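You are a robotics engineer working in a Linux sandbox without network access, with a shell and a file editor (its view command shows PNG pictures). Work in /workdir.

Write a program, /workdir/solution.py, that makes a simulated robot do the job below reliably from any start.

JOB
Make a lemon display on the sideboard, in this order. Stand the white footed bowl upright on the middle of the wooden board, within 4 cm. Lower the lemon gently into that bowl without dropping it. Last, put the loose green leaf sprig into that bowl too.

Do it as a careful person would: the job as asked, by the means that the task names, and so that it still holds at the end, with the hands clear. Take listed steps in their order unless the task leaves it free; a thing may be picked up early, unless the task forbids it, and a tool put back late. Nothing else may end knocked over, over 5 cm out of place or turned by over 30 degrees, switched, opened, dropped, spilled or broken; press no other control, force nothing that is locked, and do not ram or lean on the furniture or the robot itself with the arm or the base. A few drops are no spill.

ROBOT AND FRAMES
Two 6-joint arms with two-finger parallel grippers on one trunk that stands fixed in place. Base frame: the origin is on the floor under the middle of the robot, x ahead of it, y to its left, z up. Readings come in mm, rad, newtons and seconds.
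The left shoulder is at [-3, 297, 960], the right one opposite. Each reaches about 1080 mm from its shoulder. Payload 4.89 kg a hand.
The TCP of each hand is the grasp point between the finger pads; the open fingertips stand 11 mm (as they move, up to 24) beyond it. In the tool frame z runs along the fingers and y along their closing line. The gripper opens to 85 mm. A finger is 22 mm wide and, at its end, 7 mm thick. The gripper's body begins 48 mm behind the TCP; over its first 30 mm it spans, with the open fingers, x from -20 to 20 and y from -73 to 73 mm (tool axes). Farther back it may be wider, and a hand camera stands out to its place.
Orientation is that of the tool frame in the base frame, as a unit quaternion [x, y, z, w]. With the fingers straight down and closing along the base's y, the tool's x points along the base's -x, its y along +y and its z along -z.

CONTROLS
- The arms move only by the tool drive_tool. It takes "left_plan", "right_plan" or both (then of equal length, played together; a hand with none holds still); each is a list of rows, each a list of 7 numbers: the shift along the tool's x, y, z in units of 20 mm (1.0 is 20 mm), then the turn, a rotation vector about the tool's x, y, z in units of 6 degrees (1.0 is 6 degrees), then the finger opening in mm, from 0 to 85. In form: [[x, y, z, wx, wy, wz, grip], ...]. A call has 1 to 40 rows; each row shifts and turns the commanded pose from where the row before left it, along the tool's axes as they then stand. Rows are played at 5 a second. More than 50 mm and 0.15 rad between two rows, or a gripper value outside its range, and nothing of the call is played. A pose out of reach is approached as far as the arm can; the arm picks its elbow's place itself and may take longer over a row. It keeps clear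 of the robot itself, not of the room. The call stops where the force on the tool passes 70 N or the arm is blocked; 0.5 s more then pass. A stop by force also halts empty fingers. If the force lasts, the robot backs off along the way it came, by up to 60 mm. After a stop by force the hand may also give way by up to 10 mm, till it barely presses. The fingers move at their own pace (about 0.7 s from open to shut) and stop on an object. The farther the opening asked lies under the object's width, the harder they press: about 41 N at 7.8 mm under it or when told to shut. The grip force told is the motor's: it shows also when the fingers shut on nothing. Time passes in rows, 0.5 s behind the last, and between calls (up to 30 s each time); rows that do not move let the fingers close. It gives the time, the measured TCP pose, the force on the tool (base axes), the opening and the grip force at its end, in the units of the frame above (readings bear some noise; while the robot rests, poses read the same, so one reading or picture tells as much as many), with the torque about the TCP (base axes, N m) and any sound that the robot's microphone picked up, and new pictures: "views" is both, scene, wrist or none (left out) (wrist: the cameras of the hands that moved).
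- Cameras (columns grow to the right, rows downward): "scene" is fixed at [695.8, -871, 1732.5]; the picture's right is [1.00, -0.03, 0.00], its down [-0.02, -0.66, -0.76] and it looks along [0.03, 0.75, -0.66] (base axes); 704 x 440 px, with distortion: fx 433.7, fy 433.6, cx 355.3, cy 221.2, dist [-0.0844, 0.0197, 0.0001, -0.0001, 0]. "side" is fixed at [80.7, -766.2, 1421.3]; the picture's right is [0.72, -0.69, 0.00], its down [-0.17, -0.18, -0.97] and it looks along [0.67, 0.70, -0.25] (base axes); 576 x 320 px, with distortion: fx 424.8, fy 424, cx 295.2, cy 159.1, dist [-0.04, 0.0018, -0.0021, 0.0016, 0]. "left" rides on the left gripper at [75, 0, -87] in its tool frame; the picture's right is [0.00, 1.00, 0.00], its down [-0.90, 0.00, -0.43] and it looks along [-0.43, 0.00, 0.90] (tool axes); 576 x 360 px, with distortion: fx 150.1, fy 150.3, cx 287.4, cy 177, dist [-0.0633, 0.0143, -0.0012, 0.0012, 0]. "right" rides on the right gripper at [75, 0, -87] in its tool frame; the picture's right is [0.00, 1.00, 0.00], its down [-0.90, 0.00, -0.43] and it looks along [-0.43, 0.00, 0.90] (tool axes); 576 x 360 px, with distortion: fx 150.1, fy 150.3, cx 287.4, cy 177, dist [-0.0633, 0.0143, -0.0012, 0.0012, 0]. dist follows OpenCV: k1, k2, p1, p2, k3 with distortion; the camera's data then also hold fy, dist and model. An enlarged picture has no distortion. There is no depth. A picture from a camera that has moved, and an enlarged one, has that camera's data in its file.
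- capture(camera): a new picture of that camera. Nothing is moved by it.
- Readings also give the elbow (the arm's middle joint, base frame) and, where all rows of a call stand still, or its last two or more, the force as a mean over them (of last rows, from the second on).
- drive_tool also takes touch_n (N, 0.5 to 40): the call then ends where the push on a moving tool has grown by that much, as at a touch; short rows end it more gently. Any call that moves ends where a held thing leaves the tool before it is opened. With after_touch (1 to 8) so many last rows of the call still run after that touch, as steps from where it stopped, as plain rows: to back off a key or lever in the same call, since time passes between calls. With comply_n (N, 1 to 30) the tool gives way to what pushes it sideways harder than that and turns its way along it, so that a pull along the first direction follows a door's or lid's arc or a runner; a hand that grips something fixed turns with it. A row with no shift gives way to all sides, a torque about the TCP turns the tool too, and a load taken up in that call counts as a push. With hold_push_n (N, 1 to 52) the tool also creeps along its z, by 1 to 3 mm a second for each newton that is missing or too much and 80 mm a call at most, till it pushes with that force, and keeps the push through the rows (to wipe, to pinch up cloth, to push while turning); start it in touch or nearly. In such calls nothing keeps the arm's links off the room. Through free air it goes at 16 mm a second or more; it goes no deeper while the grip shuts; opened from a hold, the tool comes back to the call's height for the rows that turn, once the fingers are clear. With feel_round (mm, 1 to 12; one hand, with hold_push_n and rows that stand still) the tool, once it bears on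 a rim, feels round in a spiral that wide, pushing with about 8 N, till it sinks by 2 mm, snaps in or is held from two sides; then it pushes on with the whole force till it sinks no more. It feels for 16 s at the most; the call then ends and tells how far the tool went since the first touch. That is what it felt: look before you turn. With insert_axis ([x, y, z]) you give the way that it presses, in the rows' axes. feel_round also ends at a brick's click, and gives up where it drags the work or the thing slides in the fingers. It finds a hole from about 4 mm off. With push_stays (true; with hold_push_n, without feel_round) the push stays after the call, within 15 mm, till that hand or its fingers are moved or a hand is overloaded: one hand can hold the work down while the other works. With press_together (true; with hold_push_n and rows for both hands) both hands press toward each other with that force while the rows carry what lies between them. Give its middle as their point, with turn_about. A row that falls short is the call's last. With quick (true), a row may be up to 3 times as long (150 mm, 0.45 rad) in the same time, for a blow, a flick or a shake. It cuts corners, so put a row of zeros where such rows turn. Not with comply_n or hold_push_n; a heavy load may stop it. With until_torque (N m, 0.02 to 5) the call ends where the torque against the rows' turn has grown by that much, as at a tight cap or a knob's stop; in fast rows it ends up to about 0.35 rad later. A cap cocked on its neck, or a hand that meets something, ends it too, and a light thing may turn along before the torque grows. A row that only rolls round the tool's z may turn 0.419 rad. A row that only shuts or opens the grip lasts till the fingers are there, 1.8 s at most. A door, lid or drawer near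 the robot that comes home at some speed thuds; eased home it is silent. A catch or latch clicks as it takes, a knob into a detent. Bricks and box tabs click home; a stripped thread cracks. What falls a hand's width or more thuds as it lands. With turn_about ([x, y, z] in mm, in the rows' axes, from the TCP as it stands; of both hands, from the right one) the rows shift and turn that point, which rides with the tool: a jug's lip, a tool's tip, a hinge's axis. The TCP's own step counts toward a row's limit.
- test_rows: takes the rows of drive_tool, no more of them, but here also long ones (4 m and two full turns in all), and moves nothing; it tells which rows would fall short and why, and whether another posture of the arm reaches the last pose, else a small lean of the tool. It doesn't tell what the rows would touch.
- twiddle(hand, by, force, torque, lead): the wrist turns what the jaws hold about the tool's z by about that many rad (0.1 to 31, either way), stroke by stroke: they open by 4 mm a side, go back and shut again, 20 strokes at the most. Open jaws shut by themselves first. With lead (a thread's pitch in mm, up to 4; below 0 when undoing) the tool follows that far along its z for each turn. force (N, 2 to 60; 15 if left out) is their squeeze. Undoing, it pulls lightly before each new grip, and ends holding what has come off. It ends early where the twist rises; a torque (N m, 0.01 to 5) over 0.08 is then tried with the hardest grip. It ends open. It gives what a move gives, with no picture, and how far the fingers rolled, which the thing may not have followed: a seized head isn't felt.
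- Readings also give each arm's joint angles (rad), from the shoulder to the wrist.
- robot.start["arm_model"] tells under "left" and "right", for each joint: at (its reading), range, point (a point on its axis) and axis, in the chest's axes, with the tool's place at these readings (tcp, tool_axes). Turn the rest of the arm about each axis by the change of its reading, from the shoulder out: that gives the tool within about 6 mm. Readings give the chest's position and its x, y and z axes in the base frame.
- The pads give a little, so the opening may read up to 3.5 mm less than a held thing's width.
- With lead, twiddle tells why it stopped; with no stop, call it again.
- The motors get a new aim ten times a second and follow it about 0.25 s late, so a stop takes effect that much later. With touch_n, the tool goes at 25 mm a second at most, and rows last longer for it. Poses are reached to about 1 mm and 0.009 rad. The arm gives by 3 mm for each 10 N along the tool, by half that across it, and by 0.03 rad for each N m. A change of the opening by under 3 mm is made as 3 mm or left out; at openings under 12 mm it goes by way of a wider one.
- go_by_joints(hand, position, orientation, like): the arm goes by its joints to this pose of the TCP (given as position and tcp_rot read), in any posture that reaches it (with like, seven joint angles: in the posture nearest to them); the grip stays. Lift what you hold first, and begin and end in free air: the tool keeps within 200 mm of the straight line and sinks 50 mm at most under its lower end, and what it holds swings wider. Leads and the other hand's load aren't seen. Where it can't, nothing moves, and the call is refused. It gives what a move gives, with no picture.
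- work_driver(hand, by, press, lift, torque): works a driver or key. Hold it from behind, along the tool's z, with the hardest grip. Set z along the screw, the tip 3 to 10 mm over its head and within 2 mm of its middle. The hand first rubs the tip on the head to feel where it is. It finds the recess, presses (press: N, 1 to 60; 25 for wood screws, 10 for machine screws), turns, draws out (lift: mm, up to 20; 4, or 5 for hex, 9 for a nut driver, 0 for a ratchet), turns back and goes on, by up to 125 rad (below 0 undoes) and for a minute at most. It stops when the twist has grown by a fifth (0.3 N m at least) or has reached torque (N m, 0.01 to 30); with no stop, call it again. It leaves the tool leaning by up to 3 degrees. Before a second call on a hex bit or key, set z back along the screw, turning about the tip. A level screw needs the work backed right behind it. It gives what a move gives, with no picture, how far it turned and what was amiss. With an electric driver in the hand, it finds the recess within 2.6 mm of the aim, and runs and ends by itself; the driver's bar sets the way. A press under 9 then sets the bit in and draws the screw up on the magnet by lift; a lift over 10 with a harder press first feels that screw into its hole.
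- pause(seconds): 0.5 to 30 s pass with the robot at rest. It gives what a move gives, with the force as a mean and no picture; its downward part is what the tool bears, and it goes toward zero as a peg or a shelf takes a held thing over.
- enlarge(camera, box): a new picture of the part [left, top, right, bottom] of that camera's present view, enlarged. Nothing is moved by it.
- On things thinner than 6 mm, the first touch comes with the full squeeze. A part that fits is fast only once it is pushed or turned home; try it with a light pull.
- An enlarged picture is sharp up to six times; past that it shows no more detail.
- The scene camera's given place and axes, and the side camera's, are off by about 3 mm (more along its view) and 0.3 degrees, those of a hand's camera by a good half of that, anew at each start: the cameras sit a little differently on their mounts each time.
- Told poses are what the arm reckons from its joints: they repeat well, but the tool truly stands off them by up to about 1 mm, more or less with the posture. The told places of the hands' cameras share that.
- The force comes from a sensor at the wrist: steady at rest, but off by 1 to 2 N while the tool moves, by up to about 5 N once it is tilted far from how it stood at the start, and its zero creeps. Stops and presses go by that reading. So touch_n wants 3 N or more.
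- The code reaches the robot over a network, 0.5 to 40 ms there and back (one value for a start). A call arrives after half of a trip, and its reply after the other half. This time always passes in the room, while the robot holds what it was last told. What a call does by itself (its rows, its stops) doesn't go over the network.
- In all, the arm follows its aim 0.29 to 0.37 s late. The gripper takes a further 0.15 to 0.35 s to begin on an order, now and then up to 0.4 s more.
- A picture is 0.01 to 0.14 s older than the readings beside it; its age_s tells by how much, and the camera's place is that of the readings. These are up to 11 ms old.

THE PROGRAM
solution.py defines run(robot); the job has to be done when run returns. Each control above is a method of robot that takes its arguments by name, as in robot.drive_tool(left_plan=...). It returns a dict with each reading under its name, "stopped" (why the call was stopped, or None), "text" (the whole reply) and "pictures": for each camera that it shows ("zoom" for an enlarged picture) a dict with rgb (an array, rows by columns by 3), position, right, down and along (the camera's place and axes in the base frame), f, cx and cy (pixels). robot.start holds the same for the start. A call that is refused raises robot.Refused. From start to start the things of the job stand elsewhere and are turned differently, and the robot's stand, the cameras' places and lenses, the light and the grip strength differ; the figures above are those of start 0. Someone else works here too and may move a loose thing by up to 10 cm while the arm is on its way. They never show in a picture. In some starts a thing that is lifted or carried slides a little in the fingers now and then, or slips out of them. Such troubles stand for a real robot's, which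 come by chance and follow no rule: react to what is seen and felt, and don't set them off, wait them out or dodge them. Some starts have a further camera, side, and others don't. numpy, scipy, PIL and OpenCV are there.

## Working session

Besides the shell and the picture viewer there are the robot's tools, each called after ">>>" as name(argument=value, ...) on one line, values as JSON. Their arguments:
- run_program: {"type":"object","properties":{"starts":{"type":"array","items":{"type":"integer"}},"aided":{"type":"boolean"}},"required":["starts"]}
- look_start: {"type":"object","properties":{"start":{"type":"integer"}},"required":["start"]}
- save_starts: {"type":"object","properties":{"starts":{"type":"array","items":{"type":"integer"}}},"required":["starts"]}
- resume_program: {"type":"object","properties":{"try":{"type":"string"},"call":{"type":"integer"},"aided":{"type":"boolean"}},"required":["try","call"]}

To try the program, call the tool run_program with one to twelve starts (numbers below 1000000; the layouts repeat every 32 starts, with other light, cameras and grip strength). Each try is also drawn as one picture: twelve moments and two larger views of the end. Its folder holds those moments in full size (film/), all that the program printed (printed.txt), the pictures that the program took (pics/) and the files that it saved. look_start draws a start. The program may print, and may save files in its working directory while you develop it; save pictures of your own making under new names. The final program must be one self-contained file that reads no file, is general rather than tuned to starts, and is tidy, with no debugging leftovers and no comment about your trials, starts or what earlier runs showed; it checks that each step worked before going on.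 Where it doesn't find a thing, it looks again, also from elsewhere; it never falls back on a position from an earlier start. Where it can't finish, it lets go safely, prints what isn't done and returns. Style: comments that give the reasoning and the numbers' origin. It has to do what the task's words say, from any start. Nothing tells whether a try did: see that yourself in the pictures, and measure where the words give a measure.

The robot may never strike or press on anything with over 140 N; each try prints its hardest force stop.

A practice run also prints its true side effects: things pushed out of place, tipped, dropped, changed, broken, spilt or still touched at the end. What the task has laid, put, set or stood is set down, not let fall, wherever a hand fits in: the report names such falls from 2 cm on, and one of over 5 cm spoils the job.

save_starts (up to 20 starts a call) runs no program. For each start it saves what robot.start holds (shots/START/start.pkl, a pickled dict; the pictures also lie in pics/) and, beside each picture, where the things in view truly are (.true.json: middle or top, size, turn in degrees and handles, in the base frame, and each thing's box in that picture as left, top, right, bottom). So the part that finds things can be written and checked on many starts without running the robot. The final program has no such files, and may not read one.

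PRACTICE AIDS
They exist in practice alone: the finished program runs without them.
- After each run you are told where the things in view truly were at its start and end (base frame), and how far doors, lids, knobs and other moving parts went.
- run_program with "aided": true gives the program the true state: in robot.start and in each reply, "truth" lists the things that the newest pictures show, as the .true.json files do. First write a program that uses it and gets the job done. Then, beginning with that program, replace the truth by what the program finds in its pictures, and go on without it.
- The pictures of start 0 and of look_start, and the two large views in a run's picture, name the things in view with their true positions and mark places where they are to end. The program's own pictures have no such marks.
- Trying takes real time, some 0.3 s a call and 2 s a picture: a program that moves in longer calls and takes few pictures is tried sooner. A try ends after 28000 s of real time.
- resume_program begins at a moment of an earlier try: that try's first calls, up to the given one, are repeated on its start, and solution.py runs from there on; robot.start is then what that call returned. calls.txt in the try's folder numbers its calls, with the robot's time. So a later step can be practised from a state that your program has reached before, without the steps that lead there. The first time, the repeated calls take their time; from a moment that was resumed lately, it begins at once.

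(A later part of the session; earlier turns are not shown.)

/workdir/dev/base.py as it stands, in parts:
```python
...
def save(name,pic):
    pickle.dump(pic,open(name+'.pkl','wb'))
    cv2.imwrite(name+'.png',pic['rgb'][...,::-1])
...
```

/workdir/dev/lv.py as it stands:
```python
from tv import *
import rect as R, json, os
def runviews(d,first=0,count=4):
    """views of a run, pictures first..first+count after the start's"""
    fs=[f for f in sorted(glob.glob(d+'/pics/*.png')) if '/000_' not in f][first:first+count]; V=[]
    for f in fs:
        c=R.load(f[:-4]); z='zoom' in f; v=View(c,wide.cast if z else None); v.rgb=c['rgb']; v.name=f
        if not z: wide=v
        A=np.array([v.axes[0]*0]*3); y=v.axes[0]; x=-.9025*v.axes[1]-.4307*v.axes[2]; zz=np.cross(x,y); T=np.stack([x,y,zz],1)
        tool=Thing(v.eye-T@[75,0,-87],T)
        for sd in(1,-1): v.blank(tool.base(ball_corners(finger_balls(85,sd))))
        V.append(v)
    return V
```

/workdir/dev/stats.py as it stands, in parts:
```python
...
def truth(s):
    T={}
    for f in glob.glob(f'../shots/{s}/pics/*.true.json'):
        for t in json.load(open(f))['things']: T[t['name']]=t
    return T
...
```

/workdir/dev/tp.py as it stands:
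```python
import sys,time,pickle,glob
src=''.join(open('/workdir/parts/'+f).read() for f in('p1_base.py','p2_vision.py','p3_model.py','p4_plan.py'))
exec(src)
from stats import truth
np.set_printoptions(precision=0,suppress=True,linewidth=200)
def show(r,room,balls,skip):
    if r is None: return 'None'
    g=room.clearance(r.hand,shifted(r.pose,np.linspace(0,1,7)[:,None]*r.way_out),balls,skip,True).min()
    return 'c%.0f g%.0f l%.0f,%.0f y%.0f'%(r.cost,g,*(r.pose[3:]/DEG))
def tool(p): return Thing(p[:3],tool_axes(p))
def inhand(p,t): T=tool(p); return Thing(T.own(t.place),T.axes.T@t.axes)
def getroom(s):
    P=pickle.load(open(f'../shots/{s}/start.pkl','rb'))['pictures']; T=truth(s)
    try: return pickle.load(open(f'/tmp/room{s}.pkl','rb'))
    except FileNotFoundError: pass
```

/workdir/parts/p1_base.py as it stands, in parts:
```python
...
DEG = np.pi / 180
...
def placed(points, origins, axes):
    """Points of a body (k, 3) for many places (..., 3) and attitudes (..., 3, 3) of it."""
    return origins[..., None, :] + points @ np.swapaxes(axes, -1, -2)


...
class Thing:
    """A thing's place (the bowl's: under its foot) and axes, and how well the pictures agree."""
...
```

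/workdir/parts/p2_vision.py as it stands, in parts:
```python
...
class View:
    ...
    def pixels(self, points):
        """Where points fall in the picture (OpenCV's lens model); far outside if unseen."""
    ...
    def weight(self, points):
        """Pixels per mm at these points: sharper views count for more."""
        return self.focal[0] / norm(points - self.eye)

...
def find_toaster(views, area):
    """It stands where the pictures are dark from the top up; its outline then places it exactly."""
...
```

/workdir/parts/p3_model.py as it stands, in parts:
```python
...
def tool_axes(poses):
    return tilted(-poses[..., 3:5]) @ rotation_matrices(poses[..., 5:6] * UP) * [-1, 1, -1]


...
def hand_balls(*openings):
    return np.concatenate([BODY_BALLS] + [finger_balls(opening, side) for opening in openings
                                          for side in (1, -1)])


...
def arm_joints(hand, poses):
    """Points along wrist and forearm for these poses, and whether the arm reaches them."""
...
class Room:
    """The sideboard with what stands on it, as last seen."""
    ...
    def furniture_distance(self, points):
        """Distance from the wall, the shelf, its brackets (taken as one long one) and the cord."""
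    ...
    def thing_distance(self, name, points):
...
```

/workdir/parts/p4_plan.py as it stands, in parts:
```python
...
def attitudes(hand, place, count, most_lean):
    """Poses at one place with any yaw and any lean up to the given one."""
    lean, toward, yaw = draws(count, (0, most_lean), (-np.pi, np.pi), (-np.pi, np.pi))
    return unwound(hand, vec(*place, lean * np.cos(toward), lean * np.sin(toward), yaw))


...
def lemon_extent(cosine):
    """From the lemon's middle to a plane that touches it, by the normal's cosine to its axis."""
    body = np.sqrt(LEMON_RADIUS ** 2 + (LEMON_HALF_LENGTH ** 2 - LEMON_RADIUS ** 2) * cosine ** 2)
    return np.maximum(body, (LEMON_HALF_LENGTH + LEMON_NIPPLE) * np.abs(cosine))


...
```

```bash
cd /workdir && cat parts/p5_job.py
```

```text
# ------------------------------------------------------------------------------------ moving

class Trouble(Exception):
    """A step did not go as planned. The hands are freed, and the job goes on from a new look."""


# What the opening reads round each thing (the pads give up to 3.5 mm); on nothing it reads 0.
GRIP_WIDTHS = {"bowl": (2.5, 18.0), "lemon": (48.0, 81.0), "sprig": (15.0, 45.0)}


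class Arm:
    """One arm: where it is, what it holds, and the rows that move it."""

    def __init__(self, robot, hand):
        self.robot, self.hand = robot, hand
        self.opening = FULL_OPENING
        self.load = None            # the name of what it holds
        self.held = None            # that thing in the tool frame
        self.origin = None          # the pose at which it was taken
        self.unladen = 0.0          # the downward force just before that
        self.way_out = []           # poses that lead straight back to free air
        self.give = np.zeros(6)     # commanded less measured pose: the arm yields to a load
        self.note(robot.start)

    def note(self, reply):
        self.tool = Thing(np.array(reply[f"{self.hand}_position"], float),
                          Rotation.from_quat(reply[f"{self.hand}_tcp_rot"]).as_matrix())
        self.pose = unwound(self.hand, pose_of(self.tool.place, self.tool.axes))
        self.width = np.clip(reply[f"{self.hand}_gripper_width"], 0, FULL_OPENING)

    @property
    def gripping(self):
        return self.load and GRIP_WIDTHS[self.load][0] < self.width < GRIP_WIDTHS[self.load][1]

    @property
    def balls(self):
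        if not self.load:
            return hand_balls(self.opening)
        load = LOAD_BALLS[self.load]
        return np.vstack([hand_balls(self.width), np.c_[self.held.base(load[:, :3]), load[:, 3]]])

    def play(self, goal, shares, **guard):
        """One row for each share of the way to goal; tells whether they were stopped."""
        poses = self.pose + self.give + np.r_[0, shares][:, None] * (goal - self.pose)
        axes = tool_axes(poses)
        back = np.swapaxes(axes[:-1], 1, 2)
        shifts = (back @ np.diff(poses[:, :3], axis=0)[..., None])[..., 0] / 20
        turns = Rotation.from_matrix(back @ axes[1:]).as_rotvec() / (6 * DEG)
        rows = np.c_[shifts, turns, np.full(len(shares), self.opening)].tolist()
        reply = self.robot.drive_tool(**{f"{self.hand}_plan": rows}, **guard)
        self.note(reply)
        if not reply["stopped"]:
            self.give = (poses[-1] - self.pose) * bool(self.load)
        return bool(reply["stopped"])

    def move(self, goal):
        """A straight move that eases in and out, at up to 200 mm/s, or 125 with a load."""
        stride = 25 if self.load else 40
        count = int(max(norm((goal - self.pose)[:3]) / stride,
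                        norm((goal - self.pose)[3:]) / 0.12) * np.pi / 2) + 1
        if count > 39:
            self.move((self.pose + goal) / 2)
            return self.move(goal)
        # A last row at rest lets the lagging arm arrive before any picture is taken.
        stopped = self.play(goal, np.r_[1 - np.cos(np.linspace(0, np.pi, count + 1)[1:]), 2] / 2)
        self.check_load()
        if stopped or travel_length(self.pose, goal) > 25:
            raise Trouble(f"the {self.hand} arm was held up")

    def feel(self, shift, force, stride=5.0):
        """A slow shift that ends at a touch; tells whether there was one."""
        goal = shifted(self.pose, shift)
        count = min(int(norm(shift) / stride) + 1, 39)
        touched = self.play(goal, np.r_[np.arange(1, count + 1), count] / count, touch_n=force)
        self.check_load()
        return touched

    def set_fingers(self, opening):
        self.opening = float(opening)
        self.play(self.pose, [0.0])

    def weigh(self):
        """The downward force on the tool at rest; only its changes tell, as its zero creeps."""
        reply = self.robot.pause(seconds=0.6)
        self.note(reply)
        return -reply[f"{self.hand}_mean force"][2]

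    def check_load(self):
        if self.load and not self.gripping:
            name, self.load = self.load, None
            raise Trouble(f"the {name} is not in the fingers")

    def let_go(self, opening):
        self.load = None
        self.set_fingers(opening)

    def withdraw(self):
        while self.way_out:
            self.feel(self.way_out.pop(0)[:3] - self.pose[:3], 8)


# ----------------------------------------------------------------------------------- the job

# Where the hands look from (the left one; the right is its mirror image): between them they see
# the whole top, past the fingers and under the shelf. The first is also where they wait.
LOOKOUTS = np.array([(600, 380, 1370, 30 * DEG, -18 * DEG, 0), (560, 200, 1300, 42 * DEG, 0, 0),
                     (640, 640, 1330, 30 * DEG, -12 * DEG, -20 * DEG)])
CENTRED = 22.0      # of the 40 mm allowed; the rest is kept for the error of seeing
MOST_STEPS = 8      # three do the job; the others are for repeats
GRASP_PLANNERS = {"bowl": plan_bowl_grasp, "lemon": plan_lemon_grasp, "sprig": plan_sprig_grasp}
UNDONE = {"bowl": "the bowl does not stand on the middle of the board",
          "lemon": "the lemon is not in the bowl", "sprig": "the leaf sprig is not in the bowl"}


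class Job:
    def __init__(self, robot):
        self.robot = robot
        self.arms = {hand: Arm(robot, hand) for hand in HANDS}
        self.room = Room()
        self.things = self.room.things
        self.last_arm = None        # the one that last put something into the bowl
        self.in_bowl = set()        # what the last look into the bowl showed there
        self.undone = list(UNDONE)

    # ---- looking

    def look(self, camera, *close_ups):
        """A camera's wide view, and an enlarged one of each ball given as (x, y, z, radius)."""
        views = [View(self.robot.capture(camera=camera)["pictures"][camera])]
        for ball in close_ups:
            corners = views[0].pixels(ball_corners(np.array([ball], float)))
            box = np.clip([corners.min(axis=0), corners.max(axis=0)], 0, views[0].free.shape[::-1])
            if corners.min() > -1e4 and np.min(box[1] - box[0]) > 20:
                reply = self.robot.enlarge(camera=camera, box=box.astype(int).ravel().tolist())
                views.append(View(reply["pictures"]["zoom"], views[0].cast))
        if camera in self.arms:
            arm = self.arms[camera]
            for view, side in itertools.product(views, (1, -1)):
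                view.blank(arm.tool.base(ball_corners(finger_balls(arm.width, side))))
        return views

    def look_with_both(self, arm, close_up):
        """The working hand sees its work from near by, the waiting one sees the whole of it."""
        return self.look(arm.hand) + self.look(HANDS[1 - HANDS.index(arm.hand)], close_up)

    def hide_bowl(self, views, bowl):
        outline = np.concatenate([circle(RIM_RADIUS + 8, 24, RIM_HEIGHT), circle(FOOT_RADIUS, 24)])
        for view in views:
            view.blank(bowl.base(outline))

    def find(self, name, views, area):
        """The bowl, the lemon or the sprig, on the top or on the board."""
        fits = []
        for z in (TOP_Z, BOARD_Z):
            if z == BOARD_Z and "board" in self.things:
                area = overlap(area, around(self.things["board"].place, 320))
            if name == "bowl":
                fits.append(find_bowl(views, area, z))
                continue
            fit = (find_lemon(views, area, z + LEMON_RADIUS) if name == "lemon"
                   else find_sprig(views, area, z))
            if fit and self.room.support_z(fit.place) != z:
                fit.mark -= 0.15    # at the board's edge it may lean on it
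            fits.append(fit)
        return surest(fits, 0)

    def find_again(self, name, views):
        """Looks as far round the last place as a thing gets moved; tells how far off that was."""
        before = self.things[name]
        thing = self.find(name, views, around(before.place, 130))
        if thing is None:
            return None
        self.things[name] = thing
        return norm(thing.place - before.place)

    def survey(self):
        """Finds everything on the sideboard, from further lookouts while something is missing."""
        needed = {"board", "bowl", "lemon", "sprig"} - self.in_bowl
        front_seen = False
        for number, lookout in enumerate(LOOKOUTS):
            views = []
            for hand in sorted(HANDS, key=lambda hand: -self.arms[hand].pose[0]):
                self.send_to(hand, lookout)
            for hand in HANDS:
                close_ups = [(850, side_of(hand) * 370, TOP_Z + 50, 260)]
                if "board" in self.things:
                    close_ups.append((*self.things["board"].place + 80 * UP, 190))
                views += self.look(hand, *close_ups)
            if number:
                views += self.look("scene")
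            front = find_front(views)
            if front is not None:
                self.room.front, front_seen = front, True
            if front_seen and not needed - self.find_all(views, needed):
                return
        raise Trouble("not everything could be found on the sideboard")

    def find_all(self, views, needed):
        area, found = self.room.area, set()

        def keep(name, thing):
            if thing is not None:
                self.things[name] = thing
                found.add(name)

        keep("bowl", self.find("bowl", views, area))
        if "bowl" in found:
            self.hide_bowl(views, self.things["bowl"])
        keep("board", find_board(views, area))
        keep("toaster", find_toaster(views, area))
        keep("jar", find_lid(views, "wood", JAR_STENCIL, JAR_HEIGHT, area))
        keep("timer", find_lid(views, "red", TIMER_STENCIL, TIMER_HEIGHT, area))
        for name in needed & {"lemon", "sprig"}:
            keep(name, self.find(name, views, area))
        return found

    def look_into_bowl(self, arm):
        """Sees from above what lies in the bowl."""
        for _ in range(3):
            middle = self.things["bowl"].base(130 * UP)
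            reach = plan_look(self.room, arm.hand, arm.pose, middle)
            if reach is None:
                raise Trouble("there is no place to look into the bowl from")
            self.travel(arm, reach.pose, FULL_OPENING)
            views = self.look(arm.hand, (*middle, 125))
            moved = self.find_again("bowl", views)
            if moved is None:
                raise Trouble("the bowl is not where it was")
            if moved < 30:
                break
        self.in_bowl = set()
        bowl = self.things["bowl"]
        lemon = find_lemon(views, around(bowl.place, 70),
                           bowl.place[2] + FLOOR_HEIGHT + LEMON_RADIUS + 2)
        if lemon is not None:
            self.things["lemon"] = lemon
            self.in_bowl.add("lemon")
        if green_in_bowl(views, bowl):
            self.things.pop("sprig", None)
            self.in_bowl.add("sprig")

    def see_held_bowl(self, arm):
        """Measures how the bowl hangs in the fingers: it twists as they shut, and it sags."""
        bowl = arm.tool.carries(arm.held)
        views = self.look_with_both(arm, (*bowl.base(90 * UP), 200))
        bowl = find_held_bowl(views, bowl, arm.tool.place) or bowl
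        arm.held = arm.tool.holds(bowl)
        return bowl, views

    # ---- handling

    def travel(self, arm, goal, opening=None):
        if opening is not None:
            arm.opening = float(opening)
        route = plan_route(self.room, arm.hand, arm.pose, goal, arm.balls, arm.load == "bowl")
        if route is None:
            raise Trouble(f"the {arm.hand} arm finds no clear way")
        for corner in route:
            if travel_length(arm.pose, corner) > 3:
                arm.move(corner)
        if opening is not None and abs(arm.width - opening) > 4:
            arm.set_fingers(opening)

    def send_to(self, hand, lookout):
        side = side_of(hand)
        self.travel(self.arms[hand], lookout * [1, side, 1, 1, side, side], FULL_OPENING)

    def plan_grasp(self, name, hands):
        for hand in hands:
            reach = GRASP_PLANNERS[name](self.room, hand, self.arms[hand].pose)
            if reach is not None:
                return reach
        raise Trouble(f"there is no room to take the {name}")

    def take(self, name):
        """Looks at the thing from close by, reaches for it, shuts the fingers and lifts it."""
        reach = self.plan_grasp(name, HANDS[::1 if self.things[name].place[1] > 0 else -1])
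        arm = self.arms[reach.hand]
        for _ in range(4):
            self.travel(arm, reach.hover, reach.opening)
            moved = self.find_again(name, self.look(arm.hand))
            if moved is None:
                raise Trouble(f"the {name} is no longer where it was")
            reach = self.plan_grasp(name, [arm.hand])
            if moved < 20:
                break
        self.travel(arm, reach.hover, reach.opening)
        arm.way_out = [reach.hover]
        if arm.feel(reach.pose[:3] - arm.pose[:3], 4):
            raise Trouble(f"the hand met something on its way to the {name}")
        thing = self.things[name]
        views = (self.look_with_both(arm, (*thing.base(RIM_HEIGHT * UP), 200)) if name == "bowl"
                 else self.look(arm.hand))
        if (self.find_again(name, views) or 0) > 15:
            raise Trouble(f"the {name} was moved")

        arm.unladen = arm.weigh()
        arm.set_fingers(0)
        arm.load, arm.held, arm.origin = name, arm.tool.holds(thing), reach
        arm.check_load()
        del self.things[name]
        arm.move(shifted(arm.pose, BOWL_LIFT * UP) if name == "bowl" else reach.hover)
        arm.way_out = []
        if name == "bowl" and arm.weigh() - arm.unladen < 0.7 * BOWL_WEIGHT:
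            raise Trouble("the bowl did not come free")
        return arm

    def level_bowl(self, arm):
        """Turns and lifts the hand so that the bowl hangs level at its carrying height."""
        for _ in range(3):
            bowl, views = self.see_held_bowl(arm)
            if bowl.tilt < 2.5 * DEG and abs(bowl.place[2] - TOP_Z - BOWL_LIFT) < 6:
                break
            righting = tilted(-bowl.axes[:2, 2])
            foot = arm.tool.place + righting @ (bowl.place - arm.tool.place)
            place = arm.tool.place + (TOP_Z + BOWL_LIFT - foot[2]) * UP
            arm.move(unwound(arm.hand, pose_of(place, righting @ arm.tool.axes)))
        return arm.tool.carries(arm.held), views

    def set_bowl_down(self, arm):
        """Lowers the bowl till what is under it bears its weight, and lets go."""
        if arm.weigh() - arm.unladen > 0.7 * BOWL_WEIGHT:
            arm.feel(-95 * UP, 5, stride=2.5)
        # After the touch the hand still bears most of it. The arm yields 0.3 mm for each newton.
        for _ in range(15):
            borne = arm.weigh() - arm.unladen
            if borne < 2.5:
                break
            arm.move(shifted(arm.pose, -np.clip(0.3 * borne, 1.5, 4) * UP))
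        bowl = arm.tool.carries(arm.held)
        down_wall = heading(bearing(bowl.place - arm.tool.place), WALL_LEAN - np.pi / 2)
        arm.let_go(arm.origin.opening)
        self.things["bowl"] = Thing(vec(*bowl.place[:2], self.room.support_z(bowl.place)), np.eye(3))
        arm.way_out = [shifted(arm.pose, -STANDOFF * down_wall)]
        arm.withdraw()

    def stand_bowl(self):
        arm = self.take("bowl")
        for _ in range(5):
            bowl, views = self.level_bowl(arm)
            self.hide_bowl(views, bowl)
            board = find_board(views, around(self.things["board"].place, 130))
            self.things["board"] = board = board or self.things["board"]
            if norm((bowl.place - board.place)[:2]) < 7:
                return self.set_bowl_down(arm)
            poses, costs = bowl_carries(arm.pose, bowl.place,
                                        vec(*board.place[:2], TOP_Z + BOWL_LIFT))
            reach = choose(self.room, arm.hand, unwound(arm.hand, poses), 50 * UP, costs, 0,
                           hand_balls(arm.origin.opening), [], arm.pose)
            if reach is None:
                raise Trouble("the bowl cannot be brought over the board with this hold")
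            self.travel(arm, reach.pose)
        raise Trouble("the bowl did not come to rest over the board")

    def lower(self, arm, pose):
        """Down to where the load should touch, the last of it at 6 mm/s; tells if it got there."""
        if not arm.feel(pose[:3] + 10 * UP - arm.pose[:3], 3):
            arm.feel(-28 * UP, 3, stride=1.2)
        return arm.pose[2] - pose[2] < 18

    def put_in(self, name):
        arm = self.last_arm = self.take(name)
        for _ in range(4):
            before = self.things["bowl"].place
            reach = plan_lowering(self.room, arm.hand, arm.pose, name, arm.held, arm.width)
            if reach is None:
                raise Trouble(f"there is no way to lower the {name} into the bowl")
            self.travel(arm, reach.hover)
            views = self.look_with_both(arm, (*before + 150 * UP, 200))
            moved = self.find_again("bowl", views)
            if moved is None or moved > CENTRED:
                raise Trouble("the bowl is not where it was")
            break
        pose = shifted(reach.pose, self.things["bowl"].place - before)
        arm.move(shifted(pose, reach.way_out))
        arm.way_out = [arm.pose]
        if not self.lower(arm, pose):
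            raise Trouble(f"the {name} met something before it was down in the bowl")
        arm.let_go(reach.opening)
        # First out along the fingers where there is room, so that they lift nothing with them.
        back = shifted(arm.pose, -25 * arm.tool.axes[:, 2])
        if self.room.clearance(arm.hand, back, arm.balls) > 4:
            arm.way_out = [back, vec(*back[:2], arm.way_out[0][2], *back[3:])]
        arm.withdraw()

    def free_hands(self):
        """Puts back what a hand still holds, and brings the hands out into free air."""
        for arm in self.arms.values():
            if arm.load == "bowl":
                self.set_bowl_down(arm)
            elif arm.load:
                arm.withdraw()
                self.travel(arm, arm.origin.hover)
                arm.way_out = [arm.pose]
                self.lower(arm, arm.origin.pose)
                arm.let_go(arm.origin.opening)
            elif arm.opening == 0:
                arm.let_go(arm.origin.opening)
            arm.withdraw()

    # ---- the whole

    def review(self):
        """Looks at everything and lists, in their order, the steps that are not done."""
        if self.last_arm is not None:
            self.look_into_bowl(self.last_arm)
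        self.survey()
        bowl, board = self.things["bowl"], self.things["board"]
        off = norm((bowl.place - board.place)[:2])
        stands = off < CENTRED and abs(bowl.place[2] - BOARD_Z) < 8 and bowl.tilt < 5 * DEG
        self.undone = ["bowl"] * (not stands) + [name for name in ("lemon", "sprig")
                                                 if name not in self.in_bowl]
        return off

    def work(self):
        for _ in range(MOST_STEPS):
            try:
                self.free_hands()
                off = self.review()
                if not self.undone:
                    print(f"Done: the bowl stands {off:.0f} mm from the board's middle, "
                          "with the lemon and the sprig in it.")
                    return
                if self.undone[0] == "bowl":
                    self.stand_bowl()
                else:
                    self.put_in(self.undone[0])
            except (Trouble, self.robot.Refused) as trouble:
                print(f"Looking again, as {trouble}.")
        print("Not done: " + "; ".join(UNDONE[name] for name in self.undone) + ".")


def run(robot):
    Job(robot).work()
```

```bash
cd /workdir && ls; ls tries 2>/dev/null | tail -30; cat dev/sm.py; cat /tmp/l.py
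```

```text
build.sh
dev
final.py
m0.png
m1.png
m2.png
m3.png
ms.png
parts
pics
runs
shots
show_truth.py
solution.py
start0
v.png
v2.png
import sys,glob,re,collections
for d in sorted(sum((glob.glob(f'/workdir/runs/{a}*') for a in sys.argv[1:]),[]),key=lambda d:(d.split('/')[-1][:3],int(d.split('start')[1].split('_')[0]))):
    L=open(d+'/log.txt').read().split('\n'); mk=collections.defaultdict(list); er=collections.defaultdict(list); ev=[]; last=None; plans=[]
    for i,l in enumerate(L):
        m=re.match(r' *([\d.]+) (?:find )?(bowl|board|lemon|sprig|held) (\[.*?\]|None)(?: m([\d.]+))?(?: err \[(.*?)\])?',l)
        if m:
            if m[3]=='None': ev.append(f'{m[1]}:{m[2]}None'); continue
            mk[m[2]].append(float(m[4]))
            if m[5]: e=[float(x) for x in m[5].split()]; er[m[2]].append((e[0]**2+e[1]**2)**.5)
        if 'TROUBLE' in l: ev.append(l.strip())
        if ('stopped' in l and 'TOUCH' not in l) or 'sound' in l or 'short' in l: ev.append(re.sub(' +',' ',l)[:170])
        m=re.search(r'cost (\S+) gap (\S+)',l)
        if m: plans.append(int(m[2]))
    print(d.split('/')[-1],' '.join(f'{k} {min(v):.2f}/{max(er[k] or [0]):.0f}' for k,v in mk.items()),'gap',min(plans or [0]))
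    for e in ev[:7]: print('    ',e)
import sys; sys.path.insert(0,'/workdir/dev')
from tp import *
import lv
def load(f):
    fr,T=pickle.load(open(f,'rb')); room=Room(); room.front=fr; room.things.update({k:Thing(*v) for k,v in T.items()}); return room
start=np.array([600,380,1370,30*DEG,-18*DEG,0])
for s in (2,28,25,14,19,24,7,11,16):
    d=f'../runs/013_start{s}'; room=load(sorted(glob.glob(d+'/room*.pkl'))[1]); t=time.time()
    to=room.things['toaster']=find_toaster(lv.runviews(d),room.area); t=time.time()-t
    r=plan_lemon_grasp(room,'left',start)
    print(s,to.place[:2],round(wrap(2*bearing(to.axes[:,0]))/2/DEG),'t%.1f'%t,r and (r.opening,round(2*lemon_extent(tool_axes(r.pose)[:,1]@room.things['lemon'].axes[:,0]))),r and show(r,room,hand_balls(r.opening,56),['lemon']))
print('lowering')
for bx,by in((760,0),(885,-26),(832,-93),(866,-125),(818,-172)):
    room=Room(); room.front=650; room.things['bowl']=Thing(np.array([bx,by,936.]),np.eye(3))
    p=np.array([800,300,944,0,0,0.]); held=inhand(p,Thing(p[:3],np.eye(3)))
    r=plan_lowering(room,'left',start,'lemon',held,56); o=[show(r,room,hand_balls(70,56),[])]
    if r:
      L=room.things['lemon']=tool(r.pose).carries(held); o.append(L.place[:2]-[bx,by])
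      for tip in(0,-20,20):
        p=np.array([836,304,940,tip*DEG,0,0.]); held=inhand(p,Thing(np.array([800,300,923.]),np.eye(3)))
        r=plan_lowering(room,'left',start,'sprig',held,34); o.append('| '+show(r,room,hand_balls(48,34),[])+(' h%.0f'%(tool(r.pose).base(held.place)[2]-1029.5) if r else ''))
    print(bx,by,*o)
```

```bash
cd /workdir && cat dev/tp.py dev/lv.py sh.py dev/sh.py 2>/dev/null; ls runs | tail -25; sed -n 1,200p runs/013_start16/log.txt | grep -n -i -A14 "find lemon" | sed -n 20,75p | cut -c1-170
```

```text
import sys,time,pickle,glob
src=''.join(open('/workdir/parts/'+f).read() for f in('p1_base.py','p2_vision.py','p3_model.py','p4_plan.py'))
exec(src)
from stats import truth
np.set_printoptions(precision=0,suppress=True,linewidth=200)
def show(r,room,balls,skip):
    if r is None: return 'None'
    g=room.clearance(r.hand,shifted(r.pose,np.linspace(0,1,7)[:,None]*r.way_out),balls,skip,True).min()
    return 'c%.0f g%.0f l%.0f,%.0f y%.0f'%(r.cost,g,*(r.pose[3:]/DEG))
def tool(p): return Thing(p[:3],tool_axes(p))
def inhand(p,t): T=tool(p); return Thing(T.own(t.place),T.axes.T@t.axes)
def getroom(s):
    P=pickle.load(open(f'../shots/{s}/start.pkl','rb'))['pictures']; T=truth(s)
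    try: return pickle.load(open(f'/tmp/room{s}.pkl','rb'))
    except FileNotFoundError: pass
from tv import *
import rect as R, json, os
def runviews(d,first=0,count=4):
    """views of a run, pictures first..first+count after the start's"""
    fs=[f for f in sorted(glob.glob(d+'/pics/*.png')) if '/000_' not in f][first:first+count]; V=[]
    for f in fs:
        c=R.load(f[:-4]); z='zoom' in f; v=View(c,wide.cast if z else None); v.rgb=c['rgb']; v.name=f
        if not z: wide=v
        A=np.array([v.axes[0]*0]*3); y=v.axes[0]; x=-.9025*v.axes[1]-.4307*v.axes[2]; zz=np.cross(x,y); T=np.stack([x,y,zz],1)
        tool=Thing(v.eye-T@[75,0,-87],T)
        for sd in(1,-1): v.blank(tool.base(ball_corners(finger_balls(85,sd))))
        V.append(v)
    return V
import sys,glob
from rect import *
d=sys.argv[1]; d=glob.glob('/workdir/runs/'+d+'*')[0] 
ims=[cv2.imread(glob.glob(f'{d}/pics/{int(n):03d}_*.png')[0])[...,::-1] for n in sys.argv[2:]]
out(tile(ims,2 if len(ims)<7 else 3))
008_start14
008_start15
008_start16
008_start2
008_start4
008_start5
008_start6
008_start7
008_start9
009_start10
010_start10
011_start0
012_start0
013_start1
013_start10
013_start11
013_start14
013_start16
013_start19
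013_start2
013_start24
013_start25
013_start28
013_start29
013_start7
43- 69.5 plan [750. 318. 944.] [  2. -13. -87.] open 85 cost 7 gap 19 t0.8
44- 69.5 plan [750. 318. 944.] [  2. -13. -87.] open 77 cost 11 gap 19 t0.7
45- 69.5 plan [750. 318. 944.] [  2. -13. -87.] open 70 cost 18 gap 19 t0.5
46- 86.0   #46 l 22  [ 748.  339. 1031.] F [-1.  0.  0.] w 85.3 0.1  
47: 86.0 find lemon [752. 318. 944.] m0.80 err [0. 0. 2.] t0.1
48- 86.0 plan [752. 318. 944.] [  2. -13. -87.] open 85 cost 2 gap 19 t0.9
49- 86.0 plan [752. 318. 944.] [  2. -13. -87.] open 77 cost 7 gap 19 t0.8
50- 86.0 plan [752. 318. 944.] [  2. -13. -87.] open 70 cost 14 gap 19 t0.5
51- 93.1   #48 l 20 4 [752. 319. 944.] F [-0.  0.  1.] w 85.3 0.0  
52: 93.1 find lemon [754. 320. 944.] m0.88 err [2. 2. 2.] t0.1
53- 94.5   #50 weigh 0.94 -0.89
54- 96.8   #51 l 1  [752. 319. 946.] F [-1. -0.  5.] w 53.0 36.5  
55- 98.9   #52 l 7  [ 751.  339. 1029.] F [-0.  0. -1.] w 53.0 35.9  
56- 98.9 plan [ 743.  116. 1063.] [  3. -18. -92.] open 67 cost 19 gap 10 t0.5
57-104.7   #53 l 11  [ 734.  348. 1185.] F [-1.  0. -1.] w 53.0 35.8  
58-106.8   #54 l 7  [ 788.  286. 1191.] F [-0.  0. -1.] w 53.0 35.7  
59-110.1   #55 l 13  [ 744.  116. 1174.] F [-0.  0. -0.] w 53.0 35.7  
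60-110.1 find bowl [731. 153. 936.] m0.46 err [-6. -1.  0.] tilt 0.0/0 t0.2
61-111.8   #59 l 2  [ 740.  114. 1173.] F [-0.  1. -0.] w 53.0 36.2  
62-116.9   #60 l 22 3 [ 741.  112. 1072.] F [-1.  0. -0.] w 53.0 36.6  
63-119.5   #61 l 25 3 [ 741.  112. 1064.] F [-0.  0.  1.] w 53.0 36.4 stopped in row 10 (left hand): TOUCH 
64-120.8   #62 l 1  [ 741.  112. 1064.] F [-0.  0.  1.] w 66.6 0.0  
65-122.7   #63 l 6 8 [ 740.  120. 1088.] F [-0.  0.  0.] w 66.6 0.1  
66-127.2   #64 l 19 8 [ 739.  119. 1173.] F [-0.  0.  0.] w 66.6 0.0  
```

```bash
cd /workdir && for s in 1 7 10 11 14 16 19 24 29; do echo -n "$s: "; awk '$0~/ w 5[0-9]/ {for(i=1;i<=NF;i++) if($i=="w"){printf "%s/%s ", $(i+1), $(i+2)}}' runs/013_start$s/log.txt | cut -c1-150; echo; done; grep -h -A12 '"lemon"' shots/16/pics/*scene*.true.json 2>/dev/null | tr -d ' \n' | cut -c1-300; ls runs/013_start16; cat runs/013_start16/printed.txt
```

```text
1: 56.7/31.2 56.4/31.4 56.4/31.0 56.4/30.4 56.4/30.7 56.4/30.7 56.4/30.7 56.4/30.7 52.5/0.0 52.5/0.0 52.5/0.0 

7: 58.9/27.7 58.9/27.1 58.9/26.9 58.9/27.0 58.9/27.3 58.9/27.1 58.9/27.7 58.3/27.7 52.4/0.1 52.4/0.0 52.4/0.0 52.4/0.1 52.4/0.0 52.4/0.0 52.4/0.0 52.4/0.

10: 55.9/21.8 55.9/21.1 55.9/21.7 55.6/21.8 55.6/21.4 55.6/21.8 55.6/22.0 55.9/21.5 52.1/0.1 52.1/0.0 52.1/0.1 52.1/0.1 

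11: 59.5/37.8 59.5/38.1 59.5/37.1 59.5/36.9 59.5/37.0 59.5/37.1 59.5/37.0 52.5/0.1 52.5/0.0 52.5/0.0 51.8/0.1 51.8/0.1 51.8/0.0 51.8/0.1 52.5/0.0 52.5/0.1

14: 54.8/31.6 54.8/31.4 54.8/31.3 54.8/31.1 54.8/31.1 54.8/31.4 54.8/31.0 54.8/31.0 52.4/0.1 52.4/0.0 52.4/0.2 

16: 53.0/36.5 53.0/35.9 53.0/35.8 53.0/35.7 53.0/35.7 53.0/36.2 53.0/36.6 53.0/36.4 52.0/0.1 52.0/0.1 52.0/0.0 52.0/0.0 

19: 53.6/43.2 52.4/37.3 52.4/37.3 52.4/37.3 52.4/36.8 52.4/37.2 52.4/37.5 52.4/36.8 52.0/0.1 52.0/0.1 52.0/0.0 52.4/0.0 52.4/0.0 52.4/0.0 52.4/0.1 52.4/0.

24: 55.1/29.0 55.1/28.5 55.1/28.7 55.1/28.9 55.1/28.6 55.1/28.3 55.1/28.8 55.1/28.2 52.2/0.0 52.2/0.0 52.2/0.1 

29: 51.2/35.4 50.8/34.5 50.8/34.1 50.8/34.2 50.8/34.6 50.8/34.3 50.8/34.3 50.8/34.7 52.4/0.0 52.4/0.2 

{"time_s":0.0,"things":[{"name":"footedbowl","centre":[741.0,-229.0,1005.0],"size":[240.0,234.0,181.0],"yaw":176.0,"tilt":0,"foot_top_z":[914.0,1095.0],"box":[328,299,443,413]},{"name":"choppingboard","top":[743.0,157.0,936.0],"size":[331.0,225.0],"yaw":178.0},{"name":"lemon","centre":[752.0,318.0,9
all.pkl
calls.txt
film
film.png
log.txt
pics
printed.txt
room006.pkl
room045.pkl
room074.pkl
room107.pkl
solution.py
Done: the bowl stands 11 mm from the board's middle, with the lemon and the sprig in it.
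time 211.7 calls 107
```

```bash
cd /workdir/dev && cat stats.py | head -20; python3 - <<'E'
import sys; sys.path.insert(0,'.')
from stats import truth
for s in list(range(32)):
    T=truth(s); l=T['lemon']; print(s,l['size'],l['centre'],l.get('yaw'),l.get('tilt'),end=' | ' if s%2==0 else '\n')
E
```

```text
from rect import *
import os,glob
def balance(rgb):
    f=rgb.astype(np.float32); mx=f.max(2); mn=f.min(2)
    ok=(mx>70)&(mx<250)&(mx-mn<.3*mx)
    w=np.median(f[ok]/f[ok].mean(1,keepdims=True),0)
    lev=np.percentile(f[ok].mean(1),60)
    return f/w/lev,w,lev
def truth(s):
    T={}
    for f in glob.glob(f'../shots/{s}/pics/*.true.json'):
        for t in json.load(open(f))['things']: T[t['name']]=t
    return T
if __name__=='__main__':
  D={k:[] for k in['lemon','board','A','C','w']}
  sets=[(s,c) for s in os.listdir('../shots') for n,c in pickle.load(open(f'../shots/{s}/start.pkl','rb'))['pictures'].items() if n in('scene','side')]
  sets+=[(f.split('start')[1].split('/')[0],c) for f in glob.glob('../runs/*/survey.pkl') for n,c in pickle.load(open(f,'rb'))['pics'].items() if n!='scene']
  for s,c in sets:
    T=truth(s); f,w,lev=balance(c['rgb']); D['w'].append([*w,lev])
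    hsv=cv2.cvtColor(cv2.blur(f,(3,3)),cv2.COLOR_RGB2HSV)
0 [62.0, 64.0, 80.0] [837.0, 349.0, 943.0] 103.0 96 | 1 [62.0, 64.0, 80.0] [881.0, 130.0, 942.0] 163.0 112
2 [62.0, 64.0, 80.0] [1075.0, 413.0, 943.0] -69.0 96 | 3 [62.0, 64.0, 80.0] [777.0, 354.0, 943.0] 87.0 96
4 [62.0, 64.0, 80.0] [1046.0, 318.0, 943.0] -49.0 76 | 5 [62.0, 64.0, 80.0] [962.0, 192.0, 943.0] -128.0 96
6 [62.0, 64.0, 80.0] [1061.0, 247.0, 944.0] -92.0 106 | 7 [62.0, 64.0, 80.0] [945.0, 287.0, 943.0] 31.0 47
8 [62.0, 64.0, 80.0] [781.0, 411.0, 942.0] 83.0 112 | 9 [62.0, 64.0, 80.0] [735.0, 369.0, 943.0] -105.0 96
10 [62.0, 64.0, 80.0] [757.0, 216.0, 942.0] 90.0 112 | 11 [62.0, 64.0, 80.0] [1047.0, 132.0, 943.0] -10.0 90
12 [62.0, 64.0, 80.0] [745.0, 353.0, 943.0] 75.0 96 | 13 [62.0, 64.0, 80.0] [870.0, 154.0, 943.0] 173.0 96
14 [62.0, 64.0, 80.0] [848.0, 418.0, 943.0] -24.0 90 | 15 [62.0, 64.0, 80.0] [950.0, 331.0, 943.0] 49.0 96
16 [62.0, 64.0, 80.0] [752.0, 318.0, 942.0] 124.0 112 | 17 [62.0, 64.0, 80.0] [812.0, 373.0, 943.0] 81.0 76
18 [62.0, 64.0, 80.0] [870.0, 304.0, 942.0] 159.0 112 | 19 [62.0, 64.0, 80.0] [838.0, 585.0, 943.0] -23.0 136
20 [62.0, 64.0, 80.0] [931.0, 233.0, 942.0] 114.0 112 | 21 [62.0, 64.0, 80.0] [961.0, 296.0, 943.0] 5.0 96
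22 [62.0, 64.0, 80.0] [805.0, 295.0, 943.0] 111.0 96 | 23 [62.0, 64.0, 80.0] [904.0, 339.0, 942.0] 21.0 112
24 [62.0, 64.0, 80.0] [879.0, 417.0, 942.0] -90.0 112 | 25 [62.0, 64.0, 80.0] [875.0, 438.0, 943.0] 62.0 135
26 [62.0, 64.0, 80.0] [644.0, 568.0, 943.0] 41.0 96 | 27 [62.0, 64.0, 80.0] [846.0, 304.0, 942.0] 63.0 112
28 [62.0, 64.0, 80.0] [1014.0, 413.0, 942.0] 13.0 112 | 29 [62.0, 64.0, 80.0] [750.0, 523.0, 943.0] 178.0 96
30 [62.0, 64.0, 80.0] [732.0, 413.0, 942.0] -4.0 112 | 31 [62.0, 64.0, 80.0] [853.0, 395.0, 943.0] 62.0 96
```

```bash
cd /workdir/dev && ls ../runs/013_start2/pics | head -14 | tr '\n' ' '; grep -i "lemon\|room" ../runs/013_start2/log.txt | head -8 | cut -c1-200; python3 - <<'E'
import sys; sys.path.insert(0,'.')
from stats import truth
for s in list(range(32)):
    T=truth(s); print(s,*[[int(v) for v in (T[k].get('centre') or T[k]['top'])[:2]] if k in T else None for k in ('chopping board','leaf sprig')],end=' | ' if s%3<2 else '\n')
E
python3 sh.py 013_start2 1 2 3 4 2>&1 | tail -1
```

```text
000_left.json 000_left.png 000_right.json 000_right.png 000_scene.json 000_scene.png 000_side.json 000_side.png 004_left.json 004_left.png 005_zoom.json 005_zoom.png 006_right.json 006_right.png   7.1 find lemon [1073.  411.  944.] m0.48 err [-2. -2.  1.] t0.2
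  7.1 room 652.0 {'toaster': ([992.0, 582.0], 0.58), 'jar': ([1100.0, -23.0], 0.67), 'timer': ([1103.0, 200.0], 0.55)}
 67.9 find lemon [1074.  412.  944.] m0.55 err [-1. -2.  1.] t0.3
 67.9 room 652.0 {'toaster': ([992.0, 582.0], 0.59), 'jar': ([713.0, 190.0], 0.57), 'timer': ([1101.0, 198.0], 0.79)}
 67.9 TROUBLE there is no room to take the lemon
 67.9 find lemon [1074.  412.  944.] m0.55 err [-2. -2.  1.] t0.3
 67.9 room 652.0 {'toaster': ([993.0, 581.0], 0.6), 'jar': ([712.0, 190.0], 0.57), 'timer': ([1101.0, 198.0], 0.79)}
 67.9 TROUBLE there is no room to take the lemon
0 [810, 83] [772, 475] | 1 [866, -125] [721, 274] | 2 [885, -26] [802, 492]
3 [752, 60] [658, 540] | 4 [750, -26] [782, 364] | 5 [739, 40] [740, 416]
6 [833, 5] [765, 507] | 7 [693, 37] [698, 359] | 8 [808, 108] [710, 497]
9 [787, 35] [763, 306] | 10 [736, -51] [887, 326] | 11 [818, -172] [736, 268]
12 [712, -15] [668, 480] | 13 [705, -82] [700, 353] | 14 [749, 10] [655, 480]
15 [760, -10] [691, 487] | 16 [743, 157] [690, 636] | 17 [799, -90] [695, 256]
18 [778, 124] [664, 437] | 19 [707, -13] [668, 426] | 20 [774, 30] [786, 375]
21 [832, -93] [728, 175] | 22 [664, -20] [689, 417] | 23 [760, -5] [735, 493]
24 [746, 100] [680, 426] | 25 [787, 47] [660, 544] | 26 [794, 45] [717, 350]
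27 [731, -2] [690, 461] | 28 [763, 119] [798, 488] | 29 [764, 185] [669, 526]
30 [810, 78] [796, 506] | 31 [773, -80] [761, 386] | IndexError: list index out of range
```

View /workdir/v.png

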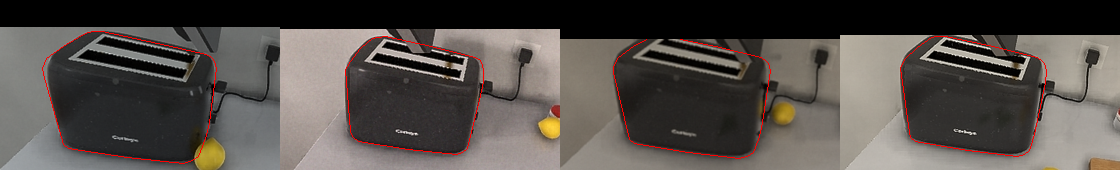

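```bash
cd /workdir/dev && cat > /tmp/m.py <<'E'
import sys; sys.path.insert(0,'/workdir/dev')
from tp import *
import lv
def load(f):
    fr,T=pickle.load(open(f,'rb')); room=Room(); room.front=fr; room.things.update({k:Thing(*v) for k,v in T.items()}); return room
start=np.array([600,380,1370,30*DEG,-18*DEG,0])
d=f'../runs/013_start2'; room=load(sorted(glob.glob(d+'/room*.pkl'))[0]); V=lv.runviews(d)
room.things['toaster']=find_toaster(V,room.area); L=room.things['lemon']; print(room.things['toaster'].place,L.place,100*L.axes[:,0])
P=attitudes('left',L.place,20000,65*DEG); ax=tool_axes(P); w=2*lemon_extent(ax[...,1]@L.axes[:,0])
for op in(85,77,70):
  B=hand_balls(op,56); ok=(op-w>5)&arm_joints('left',P)[1]; Q=P[ok]
  J,_=arm_joints('left',Q); pts=np.concatenate([placed(B[:,:3],Q[:,:3],tool_axes(Q)),J],-2); r=np.r_[B[:,3],np.full(J.shape[-2],48)]
  G={'top':4*(pts[...,2]-914-r),'furn':room.furniture_distance(pts)-r}
  for n in('toaster','timer','jar','bowl'): G[n]=room.thing_distance(n,pts)-r
  g=np.array([v.min(1) for v in G.values()]); o=np.argsort(-g.min(0))[:3]
  for i in o: print(op,Q[i,3:]/DEG,round(w[ok][i]),{k:(round(v[i].min()),int(v[i].argmin())) for k,v in G.items() if v[i].min()<15})
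import PIL.Image as I
ims=[]
for v in V[:3]:
    p=v.pixels(L.place); s=v.weight(L.place)*170
    if p[0]>0: ims.append(np.array(I.fromarray(v.rgb).crop((p[0]-s,p[1]-s*1.3,p[0]+s,p[1]+s*.5)).resize((400,360),I.BICUBIC)))
I.fromarray(np.hstack(ims)).save('/workdir/v.png')
E
python3 /tmp/m.py
```

```text
import 0.17
[1000.  589.  914.] [1073.  411.  944.] [ 74.   8. -67.]
85 [37. 25. 64.] 61 {'top': (-5, 29), 'toaster': (0, 10)}
85 [39. 32. 12.] 62 {'top': (-3, 38), 'toaster': (-6, 15)}
85 [42. 32. 52.] 61 {'top': (8, 2), 'toaster': (-6, 12)}
77 [39. 32. 12.] 62 {'top': (-3, 38), 'toaster': (-4, 15)}
77 [37. 25. 64.] 61 {'top': (-5, 29), 'toaster': (0, 10)}
77 [  36.   23. -128.] 61 {'top': (10, 37), 'toaster': (-5, 22)}
70 [  36.   23. -128.] 61 {'top': (10, 37), 'toaster': (-3, 22)}
70 [42. 32. 52.] 61 {'top': (8, 2), 'toaster': (-4, 12)}
70 [39. 32. 12.] 62 {'top': (-4, 20), 'toaster': (-4, 34)}
```

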